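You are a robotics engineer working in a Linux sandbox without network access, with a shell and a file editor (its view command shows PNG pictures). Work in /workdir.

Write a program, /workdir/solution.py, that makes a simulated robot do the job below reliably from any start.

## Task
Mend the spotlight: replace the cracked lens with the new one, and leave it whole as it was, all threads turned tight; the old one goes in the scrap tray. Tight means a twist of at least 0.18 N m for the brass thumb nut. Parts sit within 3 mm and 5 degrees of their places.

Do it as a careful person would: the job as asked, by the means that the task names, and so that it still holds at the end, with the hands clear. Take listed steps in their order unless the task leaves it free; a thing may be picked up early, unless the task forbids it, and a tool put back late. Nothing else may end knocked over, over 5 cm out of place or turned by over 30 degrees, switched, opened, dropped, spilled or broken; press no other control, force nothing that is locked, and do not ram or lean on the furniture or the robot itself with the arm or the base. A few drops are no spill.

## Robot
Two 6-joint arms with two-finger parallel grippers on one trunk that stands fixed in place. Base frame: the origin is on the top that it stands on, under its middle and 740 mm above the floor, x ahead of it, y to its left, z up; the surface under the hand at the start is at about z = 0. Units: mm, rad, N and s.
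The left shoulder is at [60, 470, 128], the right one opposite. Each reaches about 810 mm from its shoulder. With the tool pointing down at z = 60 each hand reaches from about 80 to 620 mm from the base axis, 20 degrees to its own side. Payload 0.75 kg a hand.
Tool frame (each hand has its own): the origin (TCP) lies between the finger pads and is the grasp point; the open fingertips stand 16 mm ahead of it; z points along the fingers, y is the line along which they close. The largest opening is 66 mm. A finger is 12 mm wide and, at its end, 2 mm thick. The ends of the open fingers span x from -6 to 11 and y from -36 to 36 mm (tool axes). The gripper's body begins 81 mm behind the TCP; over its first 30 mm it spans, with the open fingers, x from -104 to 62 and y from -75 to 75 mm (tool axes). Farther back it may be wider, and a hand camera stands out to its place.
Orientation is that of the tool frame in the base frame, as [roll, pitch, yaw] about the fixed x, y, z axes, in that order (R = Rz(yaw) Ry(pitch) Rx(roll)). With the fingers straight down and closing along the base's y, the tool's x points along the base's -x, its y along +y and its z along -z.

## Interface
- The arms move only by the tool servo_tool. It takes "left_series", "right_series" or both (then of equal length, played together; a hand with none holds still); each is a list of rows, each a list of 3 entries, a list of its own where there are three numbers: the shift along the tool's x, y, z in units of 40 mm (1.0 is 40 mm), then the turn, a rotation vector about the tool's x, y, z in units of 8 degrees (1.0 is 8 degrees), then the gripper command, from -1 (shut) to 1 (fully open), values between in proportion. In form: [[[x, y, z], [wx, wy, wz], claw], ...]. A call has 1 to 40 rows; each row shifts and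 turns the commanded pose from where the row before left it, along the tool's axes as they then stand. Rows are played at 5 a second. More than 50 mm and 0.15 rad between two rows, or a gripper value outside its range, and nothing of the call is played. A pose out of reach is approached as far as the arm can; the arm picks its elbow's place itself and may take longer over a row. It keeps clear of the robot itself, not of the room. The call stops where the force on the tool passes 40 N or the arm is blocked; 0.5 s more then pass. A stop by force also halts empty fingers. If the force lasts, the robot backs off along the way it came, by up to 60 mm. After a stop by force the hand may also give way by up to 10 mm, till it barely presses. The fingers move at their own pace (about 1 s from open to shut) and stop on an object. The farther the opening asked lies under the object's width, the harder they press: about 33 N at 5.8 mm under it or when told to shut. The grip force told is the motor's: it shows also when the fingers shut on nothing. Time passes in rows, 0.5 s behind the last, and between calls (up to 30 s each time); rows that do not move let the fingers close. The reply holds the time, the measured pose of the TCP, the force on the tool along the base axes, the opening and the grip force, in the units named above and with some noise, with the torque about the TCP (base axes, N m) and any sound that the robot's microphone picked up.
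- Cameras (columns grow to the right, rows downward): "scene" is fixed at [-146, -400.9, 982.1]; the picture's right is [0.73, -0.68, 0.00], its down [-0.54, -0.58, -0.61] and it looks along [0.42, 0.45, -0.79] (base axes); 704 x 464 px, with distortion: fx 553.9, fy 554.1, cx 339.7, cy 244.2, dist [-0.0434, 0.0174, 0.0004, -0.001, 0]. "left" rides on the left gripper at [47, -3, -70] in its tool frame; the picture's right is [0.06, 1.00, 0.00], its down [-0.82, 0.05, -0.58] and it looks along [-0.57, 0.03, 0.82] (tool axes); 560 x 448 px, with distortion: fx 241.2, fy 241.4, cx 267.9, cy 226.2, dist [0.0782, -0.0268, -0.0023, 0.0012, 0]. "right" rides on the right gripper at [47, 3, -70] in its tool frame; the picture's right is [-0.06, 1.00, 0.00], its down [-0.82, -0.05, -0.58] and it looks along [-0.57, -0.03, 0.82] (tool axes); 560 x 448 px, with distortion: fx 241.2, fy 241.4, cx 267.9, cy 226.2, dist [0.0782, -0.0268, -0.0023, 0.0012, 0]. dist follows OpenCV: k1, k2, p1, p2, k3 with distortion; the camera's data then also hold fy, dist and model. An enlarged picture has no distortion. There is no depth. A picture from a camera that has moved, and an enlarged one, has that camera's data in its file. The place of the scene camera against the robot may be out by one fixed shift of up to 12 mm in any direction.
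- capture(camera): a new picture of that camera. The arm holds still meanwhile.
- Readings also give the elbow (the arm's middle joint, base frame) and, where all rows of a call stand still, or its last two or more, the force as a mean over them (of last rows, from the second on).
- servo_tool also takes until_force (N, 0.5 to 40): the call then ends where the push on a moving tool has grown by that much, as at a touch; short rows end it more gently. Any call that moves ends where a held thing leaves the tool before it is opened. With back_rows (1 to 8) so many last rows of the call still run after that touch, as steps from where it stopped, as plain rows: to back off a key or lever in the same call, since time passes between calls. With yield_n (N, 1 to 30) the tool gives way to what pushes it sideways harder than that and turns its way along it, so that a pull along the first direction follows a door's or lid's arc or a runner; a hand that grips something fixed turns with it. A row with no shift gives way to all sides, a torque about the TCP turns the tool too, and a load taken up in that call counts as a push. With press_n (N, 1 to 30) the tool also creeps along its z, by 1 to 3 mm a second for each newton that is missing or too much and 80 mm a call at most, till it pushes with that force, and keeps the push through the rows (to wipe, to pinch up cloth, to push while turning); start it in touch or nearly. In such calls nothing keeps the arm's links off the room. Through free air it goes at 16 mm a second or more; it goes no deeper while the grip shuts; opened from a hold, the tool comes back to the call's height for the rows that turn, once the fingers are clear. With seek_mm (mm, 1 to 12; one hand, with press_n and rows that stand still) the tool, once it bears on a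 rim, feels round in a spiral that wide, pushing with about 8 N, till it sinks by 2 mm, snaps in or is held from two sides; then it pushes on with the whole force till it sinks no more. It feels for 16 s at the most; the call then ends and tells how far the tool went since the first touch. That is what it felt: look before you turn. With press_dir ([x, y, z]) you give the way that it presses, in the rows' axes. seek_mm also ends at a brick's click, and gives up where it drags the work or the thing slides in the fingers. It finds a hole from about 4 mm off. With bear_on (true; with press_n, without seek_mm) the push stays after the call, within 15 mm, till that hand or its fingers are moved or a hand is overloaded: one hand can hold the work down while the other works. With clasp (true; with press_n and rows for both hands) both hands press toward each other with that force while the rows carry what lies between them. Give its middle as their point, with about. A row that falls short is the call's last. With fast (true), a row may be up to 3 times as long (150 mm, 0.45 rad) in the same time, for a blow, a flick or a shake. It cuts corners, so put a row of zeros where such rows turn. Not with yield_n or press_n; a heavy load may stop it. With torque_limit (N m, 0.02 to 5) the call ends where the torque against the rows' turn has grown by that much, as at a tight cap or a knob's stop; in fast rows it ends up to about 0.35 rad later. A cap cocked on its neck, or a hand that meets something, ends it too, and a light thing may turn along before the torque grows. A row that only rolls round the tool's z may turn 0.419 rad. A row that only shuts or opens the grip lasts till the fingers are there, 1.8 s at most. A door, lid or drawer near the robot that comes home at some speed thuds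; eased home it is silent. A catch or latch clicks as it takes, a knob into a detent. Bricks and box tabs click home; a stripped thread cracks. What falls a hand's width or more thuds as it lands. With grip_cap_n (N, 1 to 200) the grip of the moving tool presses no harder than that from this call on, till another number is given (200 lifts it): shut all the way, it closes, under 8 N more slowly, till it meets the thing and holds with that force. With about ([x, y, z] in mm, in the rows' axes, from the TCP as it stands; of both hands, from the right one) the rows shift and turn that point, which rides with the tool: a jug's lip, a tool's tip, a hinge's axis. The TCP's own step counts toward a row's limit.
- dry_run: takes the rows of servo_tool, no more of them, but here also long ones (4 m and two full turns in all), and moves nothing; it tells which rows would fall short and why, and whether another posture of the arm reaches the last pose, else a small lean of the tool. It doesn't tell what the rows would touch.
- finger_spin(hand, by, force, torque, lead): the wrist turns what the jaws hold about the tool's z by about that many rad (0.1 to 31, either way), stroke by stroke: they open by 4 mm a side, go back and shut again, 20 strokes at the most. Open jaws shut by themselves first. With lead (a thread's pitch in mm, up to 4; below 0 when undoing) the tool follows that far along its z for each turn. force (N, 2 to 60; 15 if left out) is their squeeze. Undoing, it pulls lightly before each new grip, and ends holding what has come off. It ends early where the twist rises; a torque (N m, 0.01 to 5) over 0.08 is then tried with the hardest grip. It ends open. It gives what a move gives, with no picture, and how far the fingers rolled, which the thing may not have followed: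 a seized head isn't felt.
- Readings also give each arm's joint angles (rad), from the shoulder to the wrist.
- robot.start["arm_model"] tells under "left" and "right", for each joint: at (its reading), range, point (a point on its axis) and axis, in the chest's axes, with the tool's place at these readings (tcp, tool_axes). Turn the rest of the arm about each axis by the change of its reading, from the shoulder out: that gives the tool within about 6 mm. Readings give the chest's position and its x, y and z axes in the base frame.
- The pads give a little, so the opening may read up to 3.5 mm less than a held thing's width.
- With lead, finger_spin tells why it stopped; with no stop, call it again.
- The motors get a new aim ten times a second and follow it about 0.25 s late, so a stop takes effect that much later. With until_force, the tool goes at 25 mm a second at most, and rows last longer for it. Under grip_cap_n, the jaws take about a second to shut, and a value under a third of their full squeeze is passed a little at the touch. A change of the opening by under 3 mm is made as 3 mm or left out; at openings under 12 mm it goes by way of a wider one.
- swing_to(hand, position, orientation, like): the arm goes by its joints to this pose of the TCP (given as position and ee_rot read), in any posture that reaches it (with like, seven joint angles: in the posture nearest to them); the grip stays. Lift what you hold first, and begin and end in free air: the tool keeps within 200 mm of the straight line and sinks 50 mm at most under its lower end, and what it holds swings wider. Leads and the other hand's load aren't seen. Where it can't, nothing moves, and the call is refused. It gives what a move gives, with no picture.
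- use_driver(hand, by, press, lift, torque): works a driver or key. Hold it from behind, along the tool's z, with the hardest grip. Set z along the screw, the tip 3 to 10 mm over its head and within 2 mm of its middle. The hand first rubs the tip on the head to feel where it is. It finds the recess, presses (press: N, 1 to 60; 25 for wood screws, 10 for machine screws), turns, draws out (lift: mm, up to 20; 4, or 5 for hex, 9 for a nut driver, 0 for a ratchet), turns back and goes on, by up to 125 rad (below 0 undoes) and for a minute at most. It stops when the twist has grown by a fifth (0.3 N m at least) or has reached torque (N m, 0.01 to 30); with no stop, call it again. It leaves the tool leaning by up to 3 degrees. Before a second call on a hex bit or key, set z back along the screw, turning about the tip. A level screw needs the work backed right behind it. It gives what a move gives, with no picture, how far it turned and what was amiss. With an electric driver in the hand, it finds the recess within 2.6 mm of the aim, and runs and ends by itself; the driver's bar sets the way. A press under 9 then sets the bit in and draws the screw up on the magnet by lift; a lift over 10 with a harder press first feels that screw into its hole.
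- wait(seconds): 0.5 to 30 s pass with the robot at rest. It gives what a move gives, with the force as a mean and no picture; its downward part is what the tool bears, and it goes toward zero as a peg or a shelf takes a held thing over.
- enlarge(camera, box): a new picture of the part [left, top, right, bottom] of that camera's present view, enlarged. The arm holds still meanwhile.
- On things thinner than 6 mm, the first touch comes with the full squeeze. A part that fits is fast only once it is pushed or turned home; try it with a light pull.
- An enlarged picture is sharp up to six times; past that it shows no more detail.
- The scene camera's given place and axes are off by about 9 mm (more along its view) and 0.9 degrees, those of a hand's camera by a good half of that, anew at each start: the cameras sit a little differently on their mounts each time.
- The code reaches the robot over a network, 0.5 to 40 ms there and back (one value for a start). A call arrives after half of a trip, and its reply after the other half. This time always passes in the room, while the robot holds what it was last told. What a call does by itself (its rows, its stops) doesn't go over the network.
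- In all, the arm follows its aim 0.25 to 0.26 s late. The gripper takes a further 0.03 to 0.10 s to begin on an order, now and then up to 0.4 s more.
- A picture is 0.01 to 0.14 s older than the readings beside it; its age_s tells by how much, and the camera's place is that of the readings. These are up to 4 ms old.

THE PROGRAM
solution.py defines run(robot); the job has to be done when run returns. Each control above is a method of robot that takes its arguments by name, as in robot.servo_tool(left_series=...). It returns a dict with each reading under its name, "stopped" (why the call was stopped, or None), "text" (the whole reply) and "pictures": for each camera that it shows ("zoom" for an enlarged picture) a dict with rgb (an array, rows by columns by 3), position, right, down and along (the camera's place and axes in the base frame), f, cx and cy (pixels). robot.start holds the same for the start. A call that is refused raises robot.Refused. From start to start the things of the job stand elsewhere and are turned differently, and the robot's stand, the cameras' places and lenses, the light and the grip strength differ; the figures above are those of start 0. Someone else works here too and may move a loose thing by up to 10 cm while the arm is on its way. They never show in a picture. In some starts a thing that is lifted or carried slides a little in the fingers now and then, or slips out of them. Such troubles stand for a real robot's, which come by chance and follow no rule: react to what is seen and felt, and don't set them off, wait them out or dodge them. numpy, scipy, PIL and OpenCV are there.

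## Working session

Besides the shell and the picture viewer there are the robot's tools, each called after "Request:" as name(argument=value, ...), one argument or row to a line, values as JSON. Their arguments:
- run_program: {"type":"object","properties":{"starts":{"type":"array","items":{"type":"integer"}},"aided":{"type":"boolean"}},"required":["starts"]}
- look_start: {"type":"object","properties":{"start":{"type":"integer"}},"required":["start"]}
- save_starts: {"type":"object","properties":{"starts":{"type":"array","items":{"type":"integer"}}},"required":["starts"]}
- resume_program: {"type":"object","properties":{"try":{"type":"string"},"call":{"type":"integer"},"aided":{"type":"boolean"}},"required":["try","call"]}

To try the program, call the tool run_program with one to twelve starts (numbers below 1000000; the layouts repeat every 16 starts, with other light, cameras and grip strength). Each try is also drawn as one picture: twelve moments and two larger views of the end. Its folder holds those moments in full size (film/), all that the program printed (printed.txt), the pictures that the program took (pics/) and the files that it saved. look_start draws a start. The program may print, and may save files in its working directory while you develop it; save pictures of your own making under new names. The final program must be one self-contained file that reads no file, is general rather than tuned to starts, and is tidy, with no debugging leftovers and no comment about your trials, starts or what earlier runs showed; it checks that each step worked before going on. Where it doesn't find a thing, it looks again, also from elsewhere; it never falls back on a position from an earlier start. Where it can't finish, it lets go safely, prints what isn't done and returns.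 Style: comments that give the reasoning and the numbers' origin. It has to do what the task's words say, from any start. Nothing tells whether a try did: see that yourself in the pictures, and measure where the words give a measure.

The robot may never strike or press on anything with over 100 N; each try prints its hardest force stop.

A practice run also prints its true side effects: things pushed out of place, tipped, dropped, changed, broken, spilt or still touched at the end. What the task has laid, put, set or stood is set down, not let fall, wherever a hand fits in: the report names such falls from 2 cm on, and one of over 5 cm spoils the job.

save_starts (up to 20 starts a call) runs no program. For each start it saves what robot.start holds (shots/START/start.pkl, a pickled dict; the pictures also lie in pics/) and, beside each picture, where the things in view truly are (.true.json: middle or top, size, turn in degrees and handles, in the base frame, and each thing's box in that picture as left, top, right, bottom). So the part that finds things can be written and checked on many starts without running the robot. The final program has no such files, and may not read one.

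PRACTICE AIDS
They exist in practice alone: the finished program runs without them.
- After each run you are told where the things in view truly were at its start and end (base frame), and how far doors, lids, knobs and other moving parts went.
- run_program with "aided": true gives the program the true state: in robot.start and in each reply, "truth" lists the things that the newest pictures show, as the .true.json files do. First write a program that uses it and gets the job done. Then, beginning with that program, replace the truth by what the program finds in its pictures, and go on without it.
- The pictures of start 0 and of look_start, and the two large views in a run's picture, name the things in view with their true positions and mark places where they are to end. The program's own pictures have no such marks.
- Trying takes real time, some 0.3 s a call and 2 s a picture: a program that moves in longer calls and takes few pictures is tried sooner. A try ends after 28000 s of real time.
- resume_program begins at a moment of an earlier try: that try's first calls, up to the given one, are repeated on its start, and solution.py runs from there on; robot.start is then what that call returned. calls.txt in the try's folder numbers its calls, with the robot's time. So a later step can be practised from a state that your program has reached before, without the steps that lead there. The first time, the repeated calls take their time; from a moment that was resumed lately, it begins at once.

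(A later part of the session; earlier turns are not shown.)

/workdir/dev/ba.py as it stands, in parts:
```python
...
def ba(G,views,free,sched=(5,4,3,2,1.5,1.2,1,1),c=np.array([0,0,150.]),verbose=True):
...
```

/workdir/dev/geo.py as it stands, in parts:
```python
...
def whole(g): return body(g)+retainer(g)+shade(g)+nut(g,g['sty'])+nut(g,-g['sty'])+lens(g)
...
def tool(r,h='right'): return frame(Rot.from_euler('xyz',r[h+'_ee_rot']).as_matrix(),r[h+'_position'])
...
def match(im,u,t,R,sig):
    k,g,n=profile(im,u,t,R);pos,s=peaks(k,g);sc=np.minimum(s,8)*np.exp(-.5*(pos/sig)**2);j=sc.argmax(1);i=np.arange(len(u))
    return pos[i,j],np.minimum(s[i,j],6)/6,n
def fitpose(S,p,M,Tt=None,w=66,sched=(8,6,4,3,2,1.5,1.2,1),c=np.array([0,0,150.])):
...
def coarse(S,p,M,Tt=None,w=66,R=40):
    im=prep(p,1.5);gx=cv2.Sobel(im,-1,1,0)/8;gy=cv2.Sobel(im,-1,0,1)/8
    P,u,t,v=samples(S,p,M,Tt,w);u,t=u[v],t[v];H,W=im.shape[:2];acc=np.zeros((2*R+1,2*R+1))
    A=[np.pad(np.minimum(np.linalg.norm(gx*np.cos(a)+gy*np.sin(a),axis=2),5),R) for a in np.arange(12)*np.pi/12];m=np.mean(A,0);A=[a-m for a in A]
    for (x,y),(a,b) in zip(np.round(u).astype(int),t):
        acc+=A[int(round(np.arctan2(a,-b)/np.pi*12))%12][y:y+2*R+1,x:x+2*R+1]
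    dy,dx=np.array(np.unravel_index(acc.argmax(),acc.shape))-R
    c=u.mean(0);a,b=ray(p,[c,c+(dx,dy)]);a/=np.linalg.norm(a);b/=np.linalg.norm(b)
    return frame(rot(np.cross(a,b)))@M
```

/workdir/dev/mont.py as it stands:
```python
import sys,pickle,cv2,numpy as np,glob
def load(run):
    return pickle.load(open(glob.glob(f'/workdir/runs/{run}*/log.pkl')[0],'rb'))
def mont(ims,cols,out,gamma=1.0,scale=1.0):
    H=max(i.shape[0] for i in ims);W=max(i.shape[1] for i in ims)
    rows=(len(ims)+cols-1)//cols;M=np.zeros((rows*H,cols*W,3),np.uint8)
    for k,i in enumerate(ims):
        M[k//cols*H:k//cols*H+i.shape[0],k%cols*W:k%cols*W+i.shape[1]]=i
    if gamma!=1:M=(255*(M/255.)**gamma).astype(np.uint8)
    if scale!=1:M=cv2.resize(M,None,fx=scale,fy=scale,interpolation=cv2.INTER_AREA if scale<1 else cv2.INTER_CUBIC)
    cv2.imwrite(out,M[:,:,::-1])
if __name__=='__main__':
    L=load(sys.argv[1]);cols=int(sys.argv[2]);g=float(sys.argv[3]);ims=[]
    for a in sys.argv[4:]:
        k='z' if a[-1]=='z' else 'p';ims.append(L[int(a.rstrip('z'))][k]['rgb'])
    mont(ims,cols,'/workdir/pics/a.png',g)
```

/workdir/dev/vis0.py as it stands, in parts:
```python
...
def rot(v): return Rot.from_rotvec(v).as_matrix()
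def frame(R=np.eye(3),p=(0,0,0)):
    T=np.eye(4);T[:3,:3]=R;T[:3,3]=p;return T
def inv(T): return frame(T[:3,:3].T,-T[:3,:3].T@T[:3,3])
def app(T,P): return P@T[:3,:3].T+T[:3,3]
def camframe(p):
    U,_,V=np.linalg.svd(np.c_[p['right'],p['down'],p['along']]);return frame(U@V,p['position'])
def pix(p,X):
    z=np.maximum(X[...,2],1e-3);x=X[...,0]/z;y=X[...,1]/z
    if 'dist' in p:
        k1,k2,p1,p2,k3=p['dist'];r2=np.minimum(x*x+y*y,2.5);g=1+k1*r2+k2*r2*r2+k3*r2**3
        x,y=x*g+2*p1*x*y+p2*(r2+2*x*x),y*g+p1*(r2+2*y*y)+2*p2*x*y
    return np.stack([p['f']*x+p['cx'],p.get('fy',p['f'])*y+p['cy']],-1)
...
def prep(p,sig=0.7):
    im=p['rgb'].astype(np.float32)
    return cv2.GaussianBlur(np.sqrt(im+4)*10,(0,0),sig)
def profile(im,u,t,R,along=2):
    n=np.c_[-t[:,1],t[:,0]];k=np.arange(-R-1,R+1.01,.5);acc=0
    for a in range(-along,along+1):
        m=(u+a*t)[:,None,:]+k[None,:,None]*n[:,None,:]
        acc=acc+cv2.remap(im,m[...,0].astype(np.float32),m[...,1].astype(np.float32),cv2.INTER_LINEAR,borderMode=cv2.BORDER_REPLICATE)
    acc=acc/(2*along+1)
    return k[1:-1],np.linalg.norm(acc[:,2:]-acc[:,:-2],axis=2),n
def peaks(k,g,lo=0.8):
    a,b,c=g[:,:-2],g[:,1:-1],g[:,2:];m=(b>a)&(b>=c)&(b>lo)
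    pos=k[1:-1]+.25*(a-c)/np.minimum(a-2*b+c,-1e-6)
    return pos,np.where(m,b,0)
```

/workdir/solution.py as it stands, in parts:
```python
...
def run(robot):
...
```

Request:
run_program(
  starts=[1,6,12],
)

```text
start 1: the program ran to its end; ended at 51 s after 95 calls; force stops 0; side effects: none; picture: runs/005_start1/film.png
truly, at the start (base frame, mm): new lens middle [295.0, 115.0, 9.0], turned -91.0 degrees; lens retainer middle [290.0, -80.0, 137.0], turned -90.0 degrees; light shade middle [290.0, -80.0, 174.0], turned -90.0 degrees; brass thumb nut middle [290.0, -20.0, 160.0], turned -90.0 degrees; brass thumb nut middle [290.0, -140.0, 160.0], turned -90.0 degrees; cracked lens middle [290.0, -80.0, 134.0], turned -90.0 degrees; scrap tray top [466.0, -253.0, 4.0], turned -115.0 degrees; stopwatch middle [160.0, 340.0, 9.0], turned -78.0 degrees; scrap tray middle [466.0, -253.0, 15.0], turned -115.0 degrees
truly, at the end (base frame, mm): new lens middle [295.0, 115.0, 9.0], turned -91.0 degrees; lens retainer middle [290.0, -80.0, 137.0], turned -90.0 degrees; light shade middle [290.0, -80.0, 174.0], turned -90.0 degrees; brass thumb nut middle [290.0, -20.0, 160.0], turned -90.0 degrees; brass thumb nut middle [290.0, -140.0, 160.0], turned -90.0 degrees; cracked lens middle [290.0, -80.0, 134.0], turned -90.0 degrees; scrap tray top [466.0, -253.0, 4.0], turned -115.0 degrees; scrap tray middle [466.0, -253.0, 15.0], turned -115.0 degrees; stopwatch middle [160.0, 340.0, 9.0], turned -78.0 degrees
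] [-0.02  0.   -0.09] F [-4.5, -10.4, -4.4] M [0.13, 0.01, 0.12] w 66.0 None
backr t 33.5 pos [289.6, -76.3, 243.2] err [-0.4  3.7 -6.8] [-1.01 -0.    0.09] F [4.8, 11.1, 4.2] M [-0.09, -0.02, -0.04] w 66.0 None
 t 34.4 pos [288.7, -80.2, 249.8] err [-1.3 -0.2 -0.2] [-0.21 -0.42 -0.07] F [-7.0, -9.5, -6.1] M [0.0, -0.16, -0.1] w 66.0 None
backr t 35.1 pos [292.2, -78.2, 244.0] err [ 2.2  1.8 -6. ] [-0.61  0.57  0.09] F [7.5, 10.5, 4.9] M [-0.05, 0.11, 0.17] w 66.0 None
 t 35.8 pos [292.1, -77.5, 242.9] err [ 2.1  2.5 -7.1] [-0.78  0.53  0.14] F [6.0, 10.7, 5.3] M [-0.09, 0.07, 0.09] w 66.0 None
backr t 36.5 pos [288.6, -80.9, 250.2] err [-1.4 -0.9  0.2] [-0.21 -0.4  -0.03] F [-5.5, -8.6, -4.3] M [0.06, -0.12, -0.11] w 66.0 None
 t 38.5 pos [230.6, -257.8, 250.6] err [0.6 2.2 0.6] [ 0.09 -0.17  0.03] F [2.6, 5.1, 2.4] M [0.04, -0.15, -0.07] w 66.0 None
 t 40.4 pos [203.5, -257.4, 74.7] err [3.5 2.6 4.7] [ 0.57 -0.6  -1.03] F [1.7, 0.9, 3.0] M [-0.1, 0.07, -0.08] w 66.0 None
w t 41.1 pos [203.3, -257.3, 73.7] err [3.3 2.7 3.7] [ 0.63 -0.7  -1.03] F [0.9, 0.8, 2.9] M [-0.06, 0.09, -0.11] w 66.0 None
w t 41.9 pos [203.2, -257.4, 73.6] err [3.2 2.6 3.6] [ 0.63 -0.7  -1.03] F [0.5, -0.3, 3.0] M [-0.09, 0.08, -0.09] w 66.0 None
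w t 43.0 pos [202.9, -257.9, 72.6] err [2.9 2.1 2.6] [ 0.26 -0.38 -0.4 ] F [-0.4, -0.7, 1.5] M [0.1, -0.06, -0.09] w 45.9 None
w t 43.7 pos [202.9, -257.9, 72.5] err [2.9 2.1 2.5] [ 0.26 -0.38 -0.4 ] F [-0.6, -0.8, 1.4] M [0.12, -0.07, -0.08] w 45.9 None
w t 44.7 pos [202.5, -257.8, 72.5] err [2.5 2.2 2.5] [ 0.26 -0.38 -0.29] F [-0.6, -2.3, 1.8] M [0.0, 0.09, -0.01] w 26.1 None
w t 45.4 pos [202.5, -257.8, 72.4] err [2.5 2.2 2.4] [ 0.26 -0.38 -0.29] F [-0.1, -1.0, 1.8] M [0.01, 0.08, -0.05] w 26.1 None
w t 46.4 pos [201.5, -257.2, 72.2] err [1.5 2.8 2.2] [ 0.38 -0.25 -0.29] F [-0.7, 1.0, 2.0] M [-0.17, 0.01, -0.08] w 12.9 None
w t 47.1 pos [201.5, -257.2, 72.1] err [1.5 2.8 2.1] [ 0.38 -0.25 -0.29] F [0.0, 0.6, 2.0] M [-0.14, 0.02, -0.05] w 12.9 None
w t 48.0 pos [201.6, -257.4, 72.0] err [1.6 2.6 2. ] [ 0.38 -0.24 -0.11] F [-0.1, 1.0, 0.9] M [0.0, 0.05, -0.14] w 0.0 None
w t 48.8 pos [201.6, -257.4, 71.9] err [1.6 2.6 1.9] [ 0.38 -0.24 -0.11] F [-0.4, 0.5, 1.2] M [0.04, 0.09, -0.12] w 0.0 None
w t 50.3 pos [202.3, -257.7, 71.8] err [2.3 2.3 1.8] [ 0.34 -0.53 -0.  ] F [1.9, 1.3, 0.7] M [-0.09, 0.11, 0.05] w 66.0 None
w t 51.0 pos [202.3, -257.7, 71.8] err [2.3 2.3 1.8] [ 0.28 -0.43 -0.  ] F [1.5, 0.2, 0.7] M [-0.05, 0.1, 0.08] w 66.0 None

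start 6: the program ran to its end; ended at 51 s after 95 calls; force stops 0; side effects: none; picture: runs/005_start6/film.png
truly, at the start (base frame, mm): new lens middle [175.0, -58.0, 9.0], turned 95.0 degrees; lens retainer middle [290.0, -80.0, 137.0], turned -90.0 degrees; light shade middle [290.0, -80.0, 174.0], turned -90.0 degrees; brass thumb nut middle [290.0, -20.0, 160.0], turned -90.0 degrees; brass thumb nut middle [290.0, -140.0, 160.0], turned -90.0 degrees; cracked lens middle [290.0, -80.0, 134.0], turned -90.0 degrees; scrap tray top [377.0, -350.0, 4.0], turned -95.0 degrees; scrap tray middle [377.0, -350.0, 15.0], turned -95.0 degrees; stopwatch middle [160.0, 340.0, 9.0], turned -78.0 degrees
truly, at the end (base frame, mm): new lens middle [175.0, -58.0, 9.0], turned 95.0 degrees; lens retainer middle [290.0, -80.0, 137.0], turned -90.0 degrees; light shade middle [290.0, -80.0, 174.0], turned -90.0 degrees; brass thumb nut middle [290.0, -20.0, 160.0], turned -90.0 degrees; brass thumb nut middle [290.0, -140.0, 160.0], turned -90.0 degrees; cracked lens middle [290.0, -80.0, 134.0], turned -90.0 degrees; scrap tray middle [377.0, -350.0, 15.0], turned -95.0 degrees; stopwatch middle [160.0, 340.0, 9.0], turned -78.0 degrees; small carton middle [640.0, -340.0, 30.0], turned -84.0 degrees
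2] [-0.31  0.   -0.21] F [-5.5, -10.4, -5.0] M [0.09, 0.0, 0.1] w 66.0 None
backr t 33.5 pos [290.1, -75.6, 242.1] err [ 0.1  4.4 -7.9] [-1.52  0.23 -0.09] F [5.8, 11.8, 4.1] M [-0.09, -0.03, -0.07] w 66.0 None
 t 34.3 pos [289.8, -80.2, 248.5] err [-0.2 -0.2 -1.5] [-0.49 -0.3  -0.16] F [-6.6, -9.0, -6.0] M [0.04, -0.06, -0.12] w 66.0 None
backr t 35.0 pos [293.9, -77.5, 241.9] err [ 3.9  2.5 -8.1] [-0.89  0.69 -0.02] F [7.1, 11.3, 4.4] M [-0.03, 0.08, 0.09] w 66.0 None
 t 35.8 pos [293.6, -77.2, 241.8] err [ 3.6  2.8 -8.2] [-1.06  0.82  0.01] F [6.1, 10.5, 3.1] M [-0.06, 0.06, 0.07] w 66.0 None
backr t 36.5 pos [289.2, -79.1, 248.3] err [-0.8  0.9 -1.7] [-0.49 -0.34  0.03] F [-6.0, -8.3, -4.9] M [0.03, -0.04, -0.09] w 66.0 None
 t 38.4 pos [230.8, -255.8, 250.6] err [0.8 4.2 0.6] [-0.09 -0.17  0.09] F [1.8, 5.5, 2.3] M [0.04, -0.09, -0.13] w 66.0 None
 t 40.3 pos [203.2, -258.8, 74.1] err [3.2 1.2 4.1] [ 0.31 -0.61 -0.92] F [1.1, 0.4, 2.6] M [-0.09, 0.03, -0.1] w 66.0 None
w t 41.1 pos [203.2, -258.6, 73.2] err [3.2 1.4 3.2] [ 0.31 -0.61 -0.8 ] F [0.2, -0.4, 2.3] M [-0.1, 0.11, -0.12] w 66.0 None
w t 41.8 pos [203.1, -258.6, 73.1] err [3.1 1.4 3.1] [ 0.31 -0.61 -0.8 ] F [0.8, 0.0, 2.9] M [-0.08, 0.06, -0.09] w 66.0 None
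w t 42.9 pos [202.1, -259.0, 71.9] err [2.1 1.  1.9] [-0.04 -0.35 -0.4 ] F [0.1, 0.3, 0.3] M [0.05, 0.01, -0.02] w 46.0 None
w t 43.6 pos [202.1, -259.0, 71.8] err [2.1 1.  1.8] [-0.04 -0.35 -0.29] F [0.6, 0.1, 0.0] M [0.06, 0.02, -0.03] w 46.0 None
w t 44.6 pos [201.8, -259.4, 71.8] err [1.8 0.6 1.8] [-0.06 -0.3  -0.29] F [0.0, -0.8, -0.1] M [0.08, -0.03, -0.09] w 25.9 None
w t 45.3 pos [201.7, -259.4, 71.8] err [1.7 0.6 1.8] [-0.06 -0.3  -0.29] F [-0.2, 0.7, -0.2] M [0.09, -0.04, -0.12] w 25.9 None
w t 46.2 pos [202.1, -259.2, 71.5] err [2.1 0.8 1.5] [-0.04 -0.35 -0.29] F [2.6, 2.0, 0.6] M [-0.04, 0.09, -0.08] w 13.0 None
w t 47.0 pos [202.1, -259.3, 71.5] err [2.1 0.7 1.5] [-0.04 -0.35 -0.29] F [2.5, 2.4, 1.5] M [-0.05, 0.11, -0.06] w 13.0 None
w t 47.9 pos [201.8, -259.7, 71.3] err [1.8 0.3 1.3] [-0.16 -0.36 -0.29] F [1.2, -0.7, -0.1] M [0.08, -0.04, 0.03] w 0.0 None
w t 48.6 pos [201.8, -259.7, 71.3] err [1.8 0.3 1.3] [-0.16 -0.36 -0.29] F [0.2, -1.4, 1.4] M [0.07, -0.04, 0.1] w 0.0 None
w t 50.2 pos [201.7, -259.2, 71.2] err [1.7 0.8 1.2] [-0.04 -0.35 -0.23] F [-0.8, 0.3, 0.4] M [0.1, -0.01, -0.06] w 66.0 None
w t 50.9 pos [201.7, -259.2, 71.2] err [1.7 0.8 1.2] [-0.04 -0.35 -0.23] F [-0.3, -0.4, 0.4] M [0.08, 0.0, -0.1] w 66.0 None

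start 12: the program ran to its end; ended at 53 s after 95 calls; force stops 0; side effects: none; picture: runs/005_start12/film.png
truly, at the start (base frame, mm): new lens middle [342.0, 68.0, 9.0], turned -11.0 degrees; lens retainer middle [290.0, -80.0, 137.0], turned -90.0 degrees; light shade middle [290.0, -80.0, 174.0], turned -90.0 degrees; brass thumb nut middle [290.0, -20.0, 160.0], turned -90.0 degrees; brass thumb nut middle [290.0, -140.0, 160.0], turned -90.0 degrees; cracked lens middle [290.0, -80.0, 134.0], turned -90.0 degrees; scrap tray top [411.0, -340.0, 4.0], turned -72.0 degrees; scrap tray middle [411.0, -340.0, 15.0], turned -72.0 degrees; stopwatch middle [160.0, 340.0, 9.0], turned -78.0 degrees
truly, at the end (base frame, mm): new lens middle [342.0, 68.0, 9.0], turned -11.0 degrees; lens retainer middle [290.0, -80.0, 137.0], turned -90.0 degrees; light shade middle [290.0, -80.0, 174.0], turned -90.0 degrees; brass thumb nut middle [290.0, -20.0, 160.0], turned -90.0 degrees; brass thumb nut middle [290.0, -140.0, 160.0], turned -90.0 degrees; cracked lens middle [290.0, -80.0, 134.0], turned -90.0 degrees; scrap tray top [411.0, -340.0, 4.0], turned -72.0 degrees; scrap tray middle [411.0, -340.0, 15.0], turned -72.0 degrees; stopwatch middle [160.0, 340.0, 9.0], turned -78.0 degrees
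, -7.2] M [0.1, 0.07, 0.09] w 66.1 None
backr t 34.6 pos [289.5, -76.4, 244.5] err [-0.5  3.6 -5.5] [-1.01  0.17  0.21] F [6.0, 11.6, 5.1] M [-0.09, -0.03, 0.01] w 66.1 None
 t 35.4 pos [288.8, -81.6, 250.6] err [-1.2 -1.6  0.6] [-0.38 -0.19 -0.  ] F [-6.7, -9.7, -5.5] M [0.01, -0.08, -0.07] w 66.1 None
backr t 36.2 pos [293.7, -78.7, 244.0] err [ 3.7  1.3 -6. ] [-0.72  0.69 -0.09] F [7.1, 11.7, 5.7] M [0.0, 0.07, 0.1] w 66.1 None
 t 37.0 pos [293.1, -78.0, 244.5] err [ 3.1  2.  -5.5] [-0.83  0.59  0.02] F [6.1, 10.6, 4.9] M [-0.06, 0.05, 0.09] w 66.1 None
backr t 37.7 pos [287.8, -81.3, 249.9] err [-2.2 -1.3 -0.1] [-0.32 -0.52  0.09] F [-6.1, -10.5, -5.9] M [0.03, -0.07, -0.09] w 66.1 None
 t 39.7 pos [227.9, -254.7, 252.7] err [-2.1  5.3  2.7] [ 0.21 -0.29 -0.21] F [2.5, 6.0, 3.8] M [0.02, -0.08, -0.07] w 66.1 None
 t 41.6 pos [200.4, -258.2, 76.5] err [0.4 1.8 6.5] [ 0.57 -0.47 -0.92] F [0.8, 0.6, 3.2] M [-0.04, 0.01, -0.08] w 66.1 None
w t 42.4 pos [200.0, -258.2, 75.8] err [0.  1.8 5.8] [ 0.57 -0.47 -0.8 ] F [1.1, 0.1, 2.9] M [-0.11, 0.06, -0.05] w 66.1 None
w t 43.1 pos [199.9, -258.2, 75.7] err [-0.1  1.8  5.7] [ 0.57 -0.47 -0.8 ] F [1.8, -0.3, 2.9] M [-0.07, 0.05, -0.08] w 66.1 None
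w t 44.1 pos [199.4, -257.6, 75.4] err [-0.6  2.4  5.4] [ 0.73 -0.51 -0.63] F [2.6, 0.5, 1.9] M [-0.04, 0.12, -0.07] w 46.1 None
w t 44.8 pos [199.3, -257.6, 75.3] err [-0.7  2.4  5.3] [ 0.73 -0.51 -0.63] F [2.8, 1.4, 3.1] M [0.0, 0.09, -0.04] w 46.1 None
w t 46.0 pos [199.4, -257.5, 74.9] err [-0.6  2.5  4.9] [ 0.78 -0.61 -0.63] F [1.9, 0.3, 3.4] M [-0.02, 0.09, -0.1] w 25.9 None
w t 46.8 pos [199.6, -257.5, 74.5] err [-0.4  2.5  4.5] [ 0.78 -0.61 -0.63] F [1.5, 1.6, 2.8] M [-0.06, 0.06, -0.08] w 25.9 None
w t 47.8 pos [198.9, -258.4, 74.4] err [-1.1  1.6  4.4] [ 0.41 -0.3  -0.52] F [1.8, -0.1, 1.3] M [-0.03, 0.11, -0.13] w 13.0 None
w t 48.5 pos [198.8, -258.4, 74.4] err [-1.2  1.6  4.4] [ 0.41 -0.3  -0.52] F [0.5, 0.4, 2.4] M [-0.05, 0.09, -0.11] w 13.0 None
w t 49.5 pos [198.8, -258.5, 74.3] err [-1.2  1.5  4.3] [ 0.43 -0.35 -0.4 ] F [-0.5, -1.0, 2.4] M [-0.04, 0.11, -0.11] w 0.0 None
w t 50.2 pos [198.7, -258.5, 74.2] err [-1.3  1.5  4.2] [ 0.43 -0.35 -0.4 ] F [0.0, -0.5, 2.1] M [-0.01, 0.07, -0.13] w 0.0 None
w t 51.8 pos [198.4, -258.9, 74.2] err [-1.6  1.1  4.2] [ 0.28 -0.3  -0.4 ] F [0.2, -0.6, 0.7] M [0.1, -0.02, -0.07] w 66.1 None
w t 52.5 pos [198.3, -259.1, 74.0] err [-1.7  0.9  4. ] [ 0.28 -0.3  -0.4 ] F [-0.2, -0.8, 1.2] M [0.1, -0.03, -0.13] w 66.1 None
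```

```bash
cd /workdir; python3 dev/mont.py 005_start6 3 0.6 20z 22z 24z 20 22 25z
```

```text
(no output)
```

View /workdir/pics/a.png

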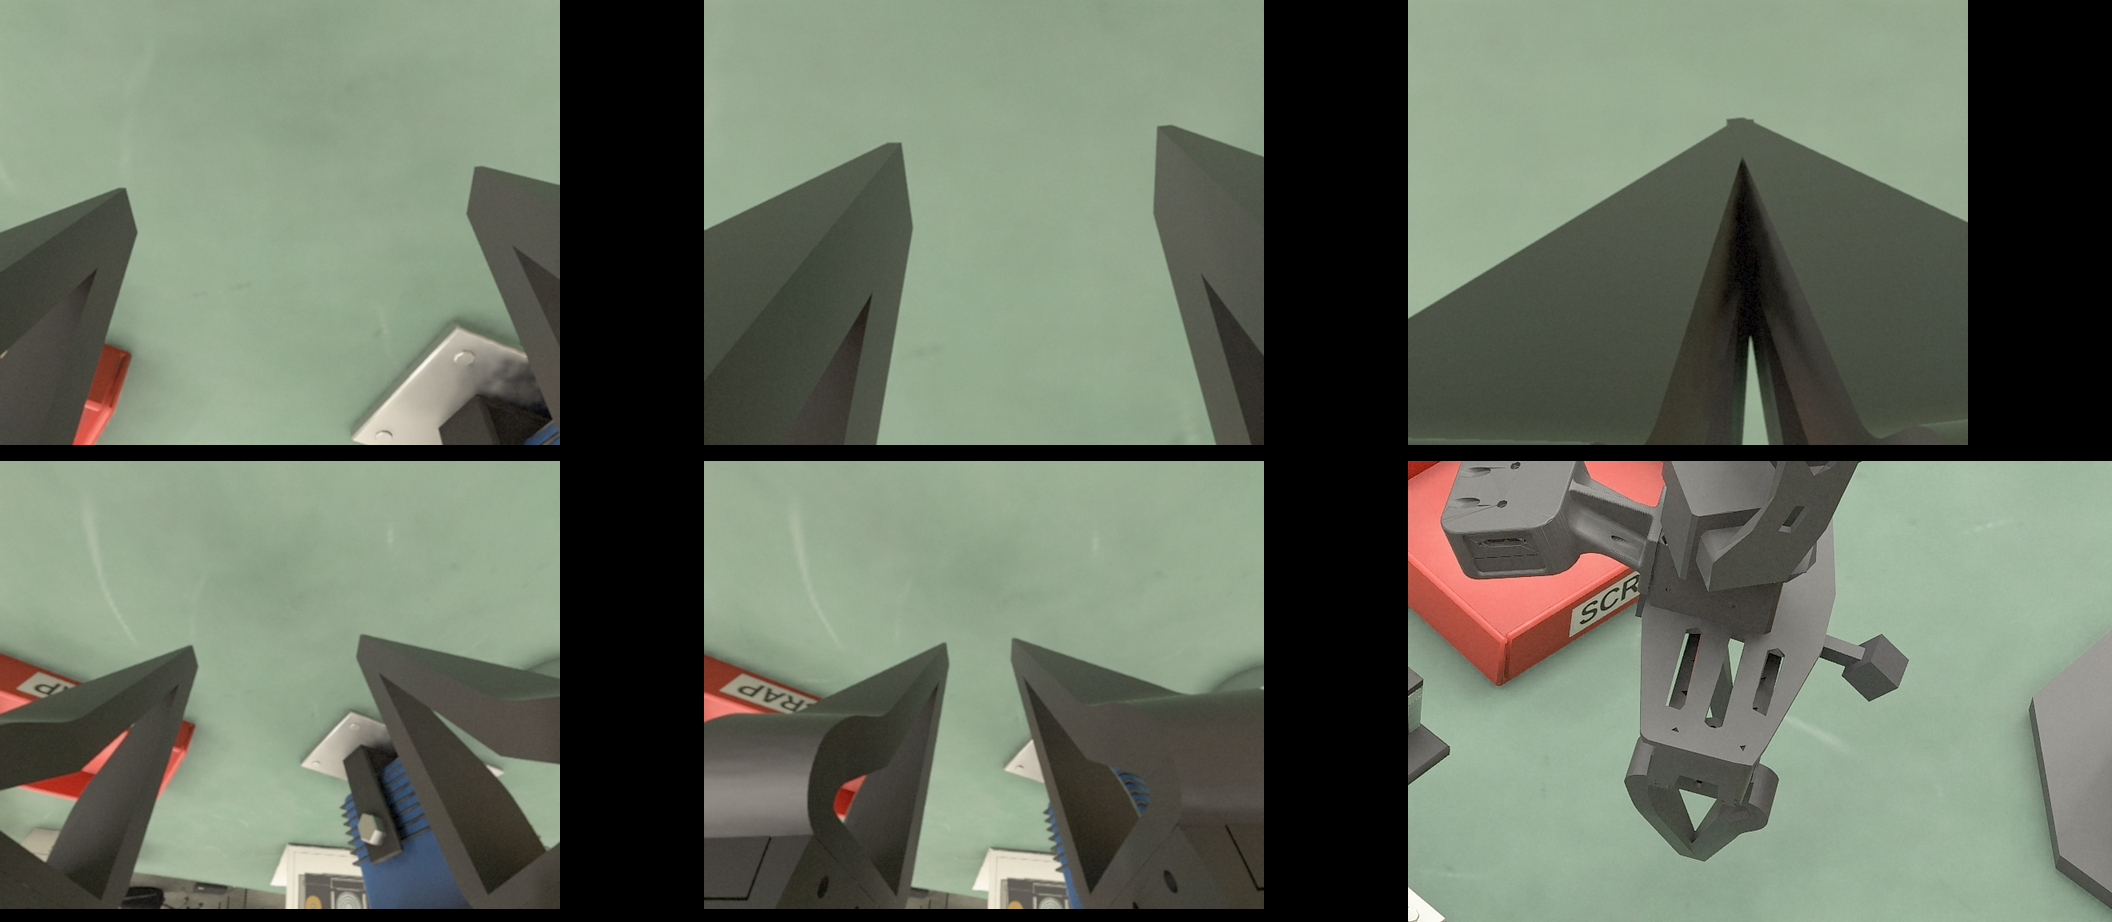

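```bash
cd /workdir/dev; cat > t3.py <<'E'
from geo import *
from mont import *
np.set_printoptions(precision=2,suppress=True,linewidth=200)
for s in range(16):
    r=pickle.load(open(f'../shots/{s}/start.pkl','rb'));p=r['pictures']['right'];X=inv(tool(r))@camframe(p);q=r['pictures']['scene']
    g=p['rgb'].max(2);m=g<50
    print(s,X[:3,3],np.degrees(Rot.from_matrix(X[:3,:3]).as_euler('xyz')),p['f'],p['cx'],p['cy'],p['dist'][:2],p['rgb'].shape[:2],'|',q['position'],q['f'],r['right_position'],r['left_position'],r['chest position'])
E
python3 t3.py
```

```text
0 [ 46.87   1.87 -70.09] [-35.14   0.13  93.39] 241.2 267.9 226.2 [ 0.08 -0.03] (448, 560) | [-146.  -400.9  982.1] 553.9 [290.0, -203.6, 349.8] [300.8, 470.1, 345.1] [0.1, -0.1, 128.0]
1 [ 48.     1.72 -70.35] [-35.05   0.09  93.4 ] 241.2 267.9 226.2 [ 0.08 -0.03] (448, 560) | [-148.   423.4 1024.5] 618.5 [280.6, -215.9, 350.6] [300.4, 469.3, 324.3] [-0.1, 0.0, 128.1]
2 [ 46.25   1.73 -70.47] [-34.99   0.06  93.33] 241.2 267.9 226.2 [ 0.08 -0.03] (448, 560) | [-628.8 -711.1 1019.3] 618.5 [289.5, -302.9, 350.9] [300.9, 470.2, 345.5] [0.0, 0.2, 127.9]
3 [ 48.03   3.59 -69.99] [-35.14  -0.03  93.29] 241.2 267.9 226.2 [ 0.08 -0.03] (448, 560) | [-706.  -692.2  890.6] 618.5 [303.1, -289.9, 377.8] [299.9, 469.2, 324.1] [0.1, 0.2, 128.1]
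4 [ 48.62   3.67 -70.37] [-35.12   0.04  93.46] 241.2 267.9 226.2 [ 0.08 -0.03] (448, 560) | [-103.2  917.8 1216.9] 618.5 [302.5, -289.0, 350.5] [300.6, 469.6, 345.2] [-0.2, 0.1, 128.1]
5 [ 46.75   1.33 -70.46] [-35.1    0.03  93.39] 241.2 267.9 226.2 [ 0.08 -0.03] (448, 560) | [-184.6 -506.6  957.7] 603.7 [272.5, -318.3, 351.0] [300.7, 470.6, 345.3] [-0.1, -0.0, 127.9]
6 [ 46.34   3.88 -70.29] [-35.     0.02  93.53] 241.2 267.9 226.2 [ 0.08 -0.03] (448, 560) | [-242.1  416.5 1025.7] 618.5 [272.9, -317.8, 351.2] [300.8, 470.0, 345.6] [-0.1, -0.1, 127.9]
7 [ 46.22   2.92 -70.2 ] [-35.14  -0.04  93.51] 241.2 267.9 226.2 [ 0.08 -0.03] (448, 560) | [-375.7  766.5 1220.2] 618.5 [291.9, -299.9, 350.4] [299.8, 469.0, 324.1] [-0.1, -0.1, 128.0]
8 [ 47.44   1.72 -70.17] [-35.08  -0.1   93.5 ] 241.2 267.9 226.2 [ 0.08 -0.03] (448, 560) | [-163.5 -424.6  992.2] 618.5 [275.9, -222.8, 350.4] [301.0, 469.6, 343.2] [-0.1, 0.1, 128.0]
9 [ 48.84   2.49 -70.36] [-35.04   0.02  93.29] 241.2 267.9 226.2 [ 0.08 -0.03] (448, 560) | [-387.7  771.4 1120.7] 618.5 [311.3, -280.5, 350.6] [300.8, 470.5, 345.8] [0.2, -0.2, 127.9]
10 [ 47.54   1.99 -70.47] [-35.1    0.04  93.32] 241.2 267.9 226.2 [ 0.08 -0.03] (448, 560) | [   6.7  120.4 1174.3] 618.5 [309.8, -282.2, 350.5] [301.0, 470.5, 345.0] [0.1, 0.0, 128.1]
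11 [ 48.1    2.72 -70.27] [-35.02   0.02  93.36] 241.2 267.9 226.2 [ 0.08 -0.03] (448, 560) | [-216.4  638.4  803.1] 618.5 [276.4, -220.7, 350.3] [300.0, 469.9, 324.0] [0.1, 0.1, 127.9]
12 [ 48.39   2.08 -70.47] [-35.13   0.06  93.47] 241.2 267.9 226.2 [ 0.08 -0.03] (448, 560) | [-259.   530.2  893.5] 618.5 [282.0, -214.6, 349.8] [301.0, 469.4, 345.0] [0.0, -0.1, 127.9]
13 [ 47.58   3.83 -70.49] [-35.11   0.03  93.39] 241.2 267.9 226.2 [ 0.08 -0.03] (448, 560) | [-573.1  895.6  871.6] 618.5 [309.8, -321.3, 350.3] [299.8, 470.8, 324.3] [-0.0, -0.0, 128.0]
14 [ 48.3    1.82 -70.15] [-35.07   0.08  93.52] 241.2 267.9 226.2 [ 0.08 -0.03] (448, 560) | [-212.7 -638.5  771. ] 618.5 [290.8, -201.8, 350.5] [300.8, 470.8, 344.8] [0.1, -0.0, 128.0]
15 [ 47.53   4.28 -70.59] [-35.09  -0.03  93.57] 241.2 267.9 226.2 [ 0.08 -0.03] (448, 560) | [-179.1  532.8  950.8] 612.3 [280.3, -216.1, 349.9] [300.8, 469.5, 344.3] [0.0, 0.1, 128.1]
```

```bash
cd /workdir/dev; python3 - <<'E'
import re
s=open('vis0.py').read()
s=s.replace("return cv2.GaussianBlur(np.sqrt(im+4)*10,(0,0),sig)","return cv2.GaussianBlur(im,(0,0),sig)")
s=s.replace("return k[1:-1],np.linalg.norm(acc[:,2:]-acc[:,:-2],axis=2),n","return k[1:-1],np.linalg.norm(acc[:,2:]-acc[:,:-2],axis=2),n,5/np.sqrt(acc[:,1:-1].mean(2)+4)")
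s=s.replace("def peaks(k,g,lo=0.8):","def peaks(k,g,gain,lo=0.8):").replace("m=(b>a)&(b>=c)&(b>lo)","st=b*gain[:,1:-1];m=(b>a)&(b>=c)&(st>lo)").replace("np.where(m,b,0)","np.where(m,st,0)")
open('vis0.py','w').write(s)
s=open('geo.py').read()
s=s.replace("k,g,n=profile(im,u,t,R);pos,s=peaks(k,g)","k,g,n,ga=profile(im,u,t,R);pos,s=peaks(k,g,ga)").replace("im=prep(p,1.5);gx","im=np.sqrt(prep(p,1.5)+4)*10;gx")
open('geo.py','w').write(s)
E
cat > t4.py <<'E'
from geo import *
from mont import *
from scipy.optimize import least_squares
np.set_printoptions(precision=2,suppress=True,linewidth=200)
L=load('005_start6');X=inv(tool(L[22]['r']))@camframe(L[22]['p'])
obs={22:{-1:dict(A=(197,143),A2=(185,143),B=(208,227),C=(173,440),D=(0,231)),1:dict(A=(454,127),A2=(468,125),B=(450,212),C=(511,440),D=(560,157))},
 20:{-1:dict(A=(126,188),A2=(119,188),B=(137,232),C=(72,440),D=(0,232)),1:dict(A=(475,167),A2=(484,166),B=(467,213),C=(560,422),D=(560,184))}}
def f(x):
    M=inv(frame(p=x[:3]*[0,1,0])@X@frame(rot(x[3:6]*[0,1,1])));P=dict(A=x[6:9],A2=x[9:12],B=x[12:15],C=np.r_[x[15:17],-20],D=np.r_[x[17:19],-10]);r=[x[:3]*.1,x[3:6]*20]
    for i in obs:
        w=L[i]['r']['right_width']
        for s in(-1,1):
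            u={k:pix(L[i]['z'],app(M,(v+[0,w/2,0])*[1,s,1])) for k,v in P.items()}
            for k in('A','A2','B'): r.append(u[k]-obs[i][s][k])
            for a,k in(('B','C'),('A2','D')):
                t=u[k]-u[a];t/=np.linalg.norm(t);d=obs[i][s][k]-u[a];r.append([t[0]*d[1]-t[1]*d[0]])
    return np.concatenate(r)
o=least_squares(f,np.r_[np.zeros(6),6,0,16,6,2,16,-6,0,16,-10,0,10,15.]);print(o.x[:6],o.x[6:15].reshape(3,3),o.x[15:],np.abs(o.fun).max())
E
python3 t4.py
```

```text
[ 0.   -2.93 -0.   -0.   -0.01  0.  ] [[ 6.05  0.1  19.47]
 [ 6.48  1.31 18.74]
 [-3.52 -0.   19.13]] [-16.17   3.33  12.28  13.17] 1.2073177011085363
```

```bash
cd /workdir/dev; python3 - <<'E'
from mont import *
a=load('005_start6')[0]['z']['rgb'];b=load('005_start12')[0]['z']['rgb']
mont([a[20:440,140:580],b[20:440,140:580]],2,'/workdir/pics/a.png',.6,2)
E
```

```text
(no output)
```

View /workdir/pics/a.png

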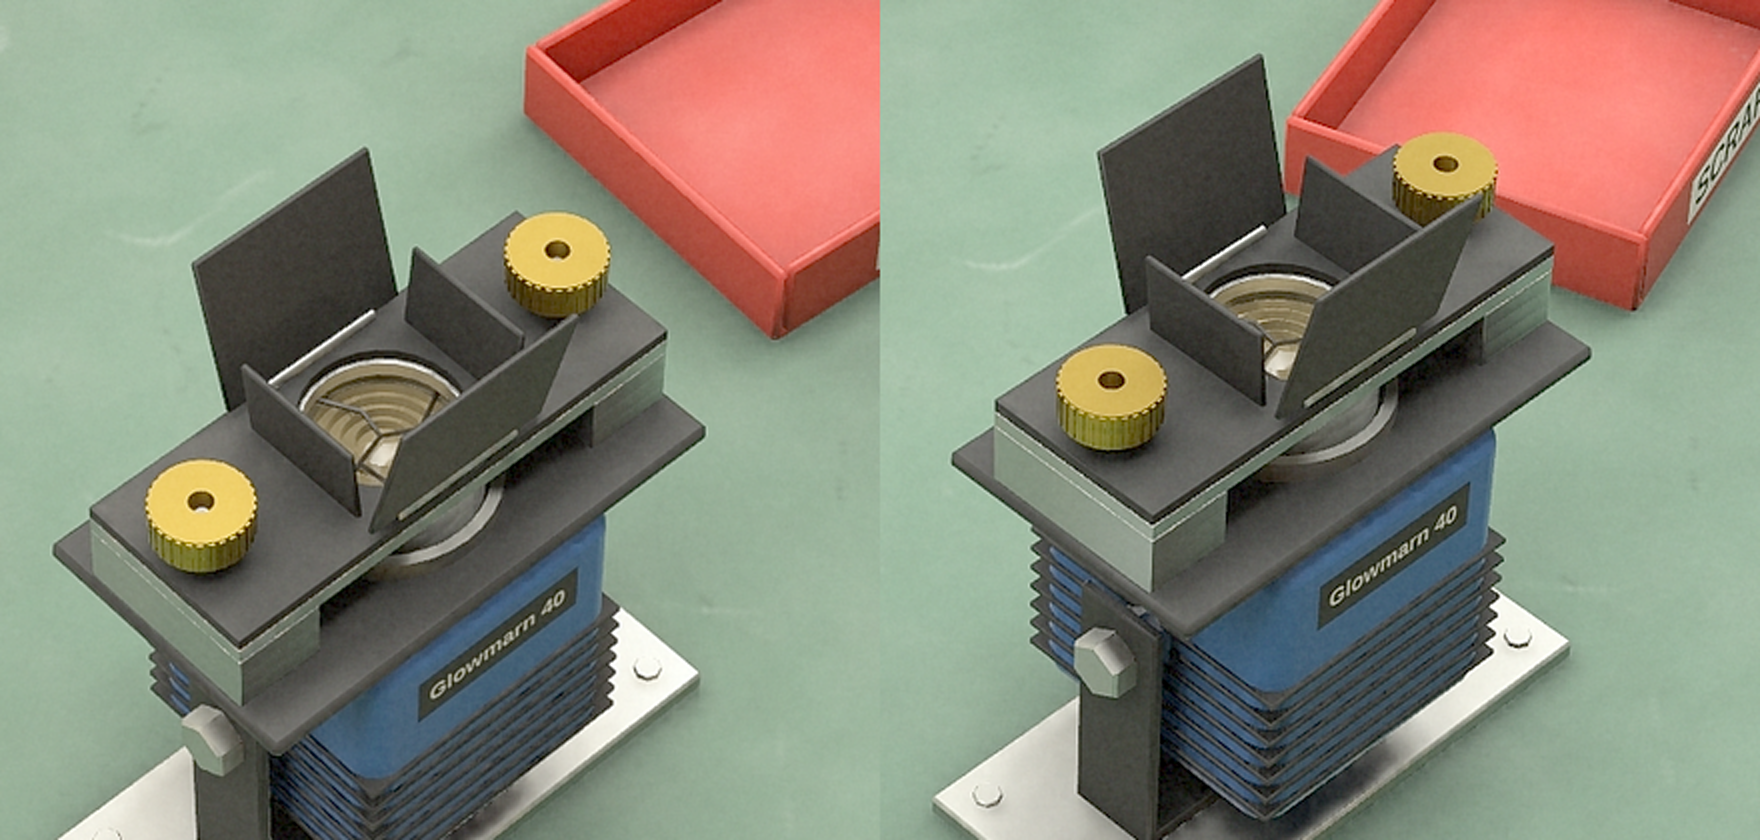

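```bash
cd /workdir/dev; cat > t5.py <<'E'
from ba import *
from mont import *
np.set_printoptions(precision=2,suppress=True,linewidth=200)
G.update(px=42,py=75,pt=4,bx=40,by=85,bz=4,rt=5,rf=47,rh=22,st=3.5,sh=22.5,lx=26.5,ll=48.5,la=13.5,lw=28.5,lt=2,qy=28,qx=20,qh=25,qt=2,hx=26.5,hz=154,hr=2,hl=20,nz=158.5,nh=3,ntop=168.5,nc=8,stz=162.5,seo=31,sez=130,li=23)
V=[];S=whole(G)
for run in('004','005_start1/','005_start6','005_start12'):
    L=pickle.load(open(glob.glob(f'/workdir/runs/{run}*log.pkl' if run[-1]=='/' else f'/workdir/runs/{run}*/log.pkl')[0],'rb'));D=np.eye(4)
    for i,e in enumerate(L[:12 if run=='004' else 20]):
        p=e['z'];Cm=camframe(p);M=inv(Cm)@frame(p=(290,-80,0));Tt=inv(tool(e['r']))@Cm if e['cam']=='right' else None
        best=(-1,None)
        for M0 in (M,inv(D@Cm)@frame(p=(290,-80,0))):
            M1=coarse(S,p,M0,Tt,R=60);M1,q=fitpose(S,p,M1,Tt);M1,q=fitpose(S,p,M1,Tt,sched=(4,3,2,1.5,1,1))
            if q>best[0]:best=(q,M1)
        M=best[1]
        if Tt is not None: D=frame(p=(290,-80,0))@inv(M)@inv(Cm)
        V.append(dict(p=p,M=M,Tt=Tt,w=66,model=whole,run=run,i=i,e=e,q=best[0]))
    print(run,[round(v['q'],2) for v in V if v['run']==run])
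free='px py bx by rx ry rf sx sy st sh lx ll la lw qy qx qh hx hz hl nr nz nh ntop nc stz seo sez li'.split()
G=ba(G,V,free,sched=(2,1.5,1.2,1,1,1))
for v in V: v.pop('im');v.pop('model')
pickle.dump((G,V),open('G005.pkl','wb'))
for i,v in enumerate(V):
    if v['run']!='005_start6':continue
    Cm=camframe(v['p']);Ct=frame(p=(290,-80,0))@inv(v['M'])
    print(v['e']['tag'],Ct[:3,3]-Cm[:3,3],np.degrees(Rot.from_matrix(Ct[:3,:3]@Cm[:3,:3].T).as_rotvec()))
E
time python3 t5.py
```

```text
004 [np.float64(0.62), np.float64(0.58), np.float64(0.56), np.float64(0.55), np.float64(0.56), np.float64(0.57), np.float64(0.62), np.float64(0.59), np.float64(0.56), np.float64(0.58), np.float64(0.62), np.float64(0.58)]
005_start1/ [np.float64(0.69), np.float64(0.65), np.float64(0.65), np.float64(0.64), np.float64(0.66), np.float64(0.63), np.float64(0.66), np.float64(0.63), np.float64(0.64), np.float64(0.64), np.float64(0.63), np.float64(0.58), np.float64(0.59), np.float64(0.6), np.float64(0.63), np.float64(0.63), np.float64(0.62), np.float64(0.63), np.float64(0.62), np.float64(0.61)]
005_start6 [np.float64(0.68), np.float64(0.63), np.float64(0.62), np.float64(0.61), np.float64(0.61), np.float64(0.63), np.float64(0.64), np.float64(0.63), np.float64(0.63), np.float64(0.6), np.float64(0.6), np.float64(0.58), np.float64(0.6), np.float64(0.61), np.float64(0.6), np.float64(0.61), np.float64(0.6), np.float64(0.6), np.float64(0.6), np.float64(0.6)]
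005_start12 [np.float64(0.67), np.float64(0.63), np.float64(0.67), np.float64(0.61), np.float64(0.64), np.float64(0.63), np.float64(0.64), np.float64(0.63), np.float64(0.64), np.float64(0.61), np.float64(0.61), np.float64(0.61), np.float64(0.61), np.float64(0.61), np.float64(0.61), np.float64(0.6), np.float64(0.62), np.float64(0.6), np.float64(0.61), np.float64(0.59)]
px=41.67(0.01) py=74.27(0.01) bx=38.46(0.03) by=84.04(0.05) rx=27.89(0.01) ry=72.99(0.02) rf=47.46(0.04) sx=27.60(0.01) sy=72.91(0.01) st=3.29(0.02) sh=22.09(0.00) lx=26.13(0.01) ll=48.67(0.02) la=13.53(0.02) lw=28.75(0.01) qy=27.85(0.01) qx=19.91(0.01) qh=25.30(0.03) hx=26.57(0.01) hz=154.69(0.03) hl=19.66(0.01) nr=13.20(0.00) nz=158.00(0.03) nh=3.15(0.01) ntop=167.98(0.02) nc=7.92(0.08) stz=161.21(0.04) seo=30.76(0.03) sez=130.06(0.06) li=23.00(0.50) score 0.7024638280462825
scene [ 1.83 -0.93 -8.53] [-0.99 -0.2  -0.31]
roll [-4.44  3.6   3.25] [-0.08 -2.06 -2.07]
roll [-5.2   3.12  1.53] [-0.22 -2.34 -2.08]
roll [-5.21  2.1   0.77] [-0.1  -2.68 -2.18]
roll [-3.84  1.57  1.23] [ 0.19 -2.58 -2.22]
roll [-2.66  2.35  2.92] [ 0.22 -2.4  -2.13]
roll [-3.03  2.53  4.12] [ 0.46 -2.45 -2.12]
roll [-2.47  3.59  4.57] [ 0.33 -2.01 -2.19]
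roll [-2.3   2.28  2.91] [ 0.23 -2.41 -2.01]
roll [-5.1   2.03  0.75] [-0.07 -2.66 -2.09]
back [-5.02  2.13  0.76] [-0.17 -2.7  -1.79]
back [-3.95  2.29  1.24] [-0.2  -2.11 -1.81]
back [-4.78  2.4   0.48] [-0.15 -2.51 -1.79]
back [-5.42  1.8   0.35] [-0.13 -2.87 -1.81]
back [-4.78  1.82  0.92] [-0.14 -2.58 -1.79]
back [-4.38  1.82  0.12] [-0.21 -2.48 -1.78]
backr [-5.22  1.75  0.53] [-0.05 -2.72 -1.82]
backr [-4.57  1.78  1.  ] [-0.14 -2.55 -1.77]
backr [-5.13  1.98  0.59] [-0.16 -2.63 -1.8 ]
backr [-4.04  1.81  0.86] [-0.12 -2.35 -1.81]
real	1m49.274s
user	1m48.854s
sys	0m8.202s
```

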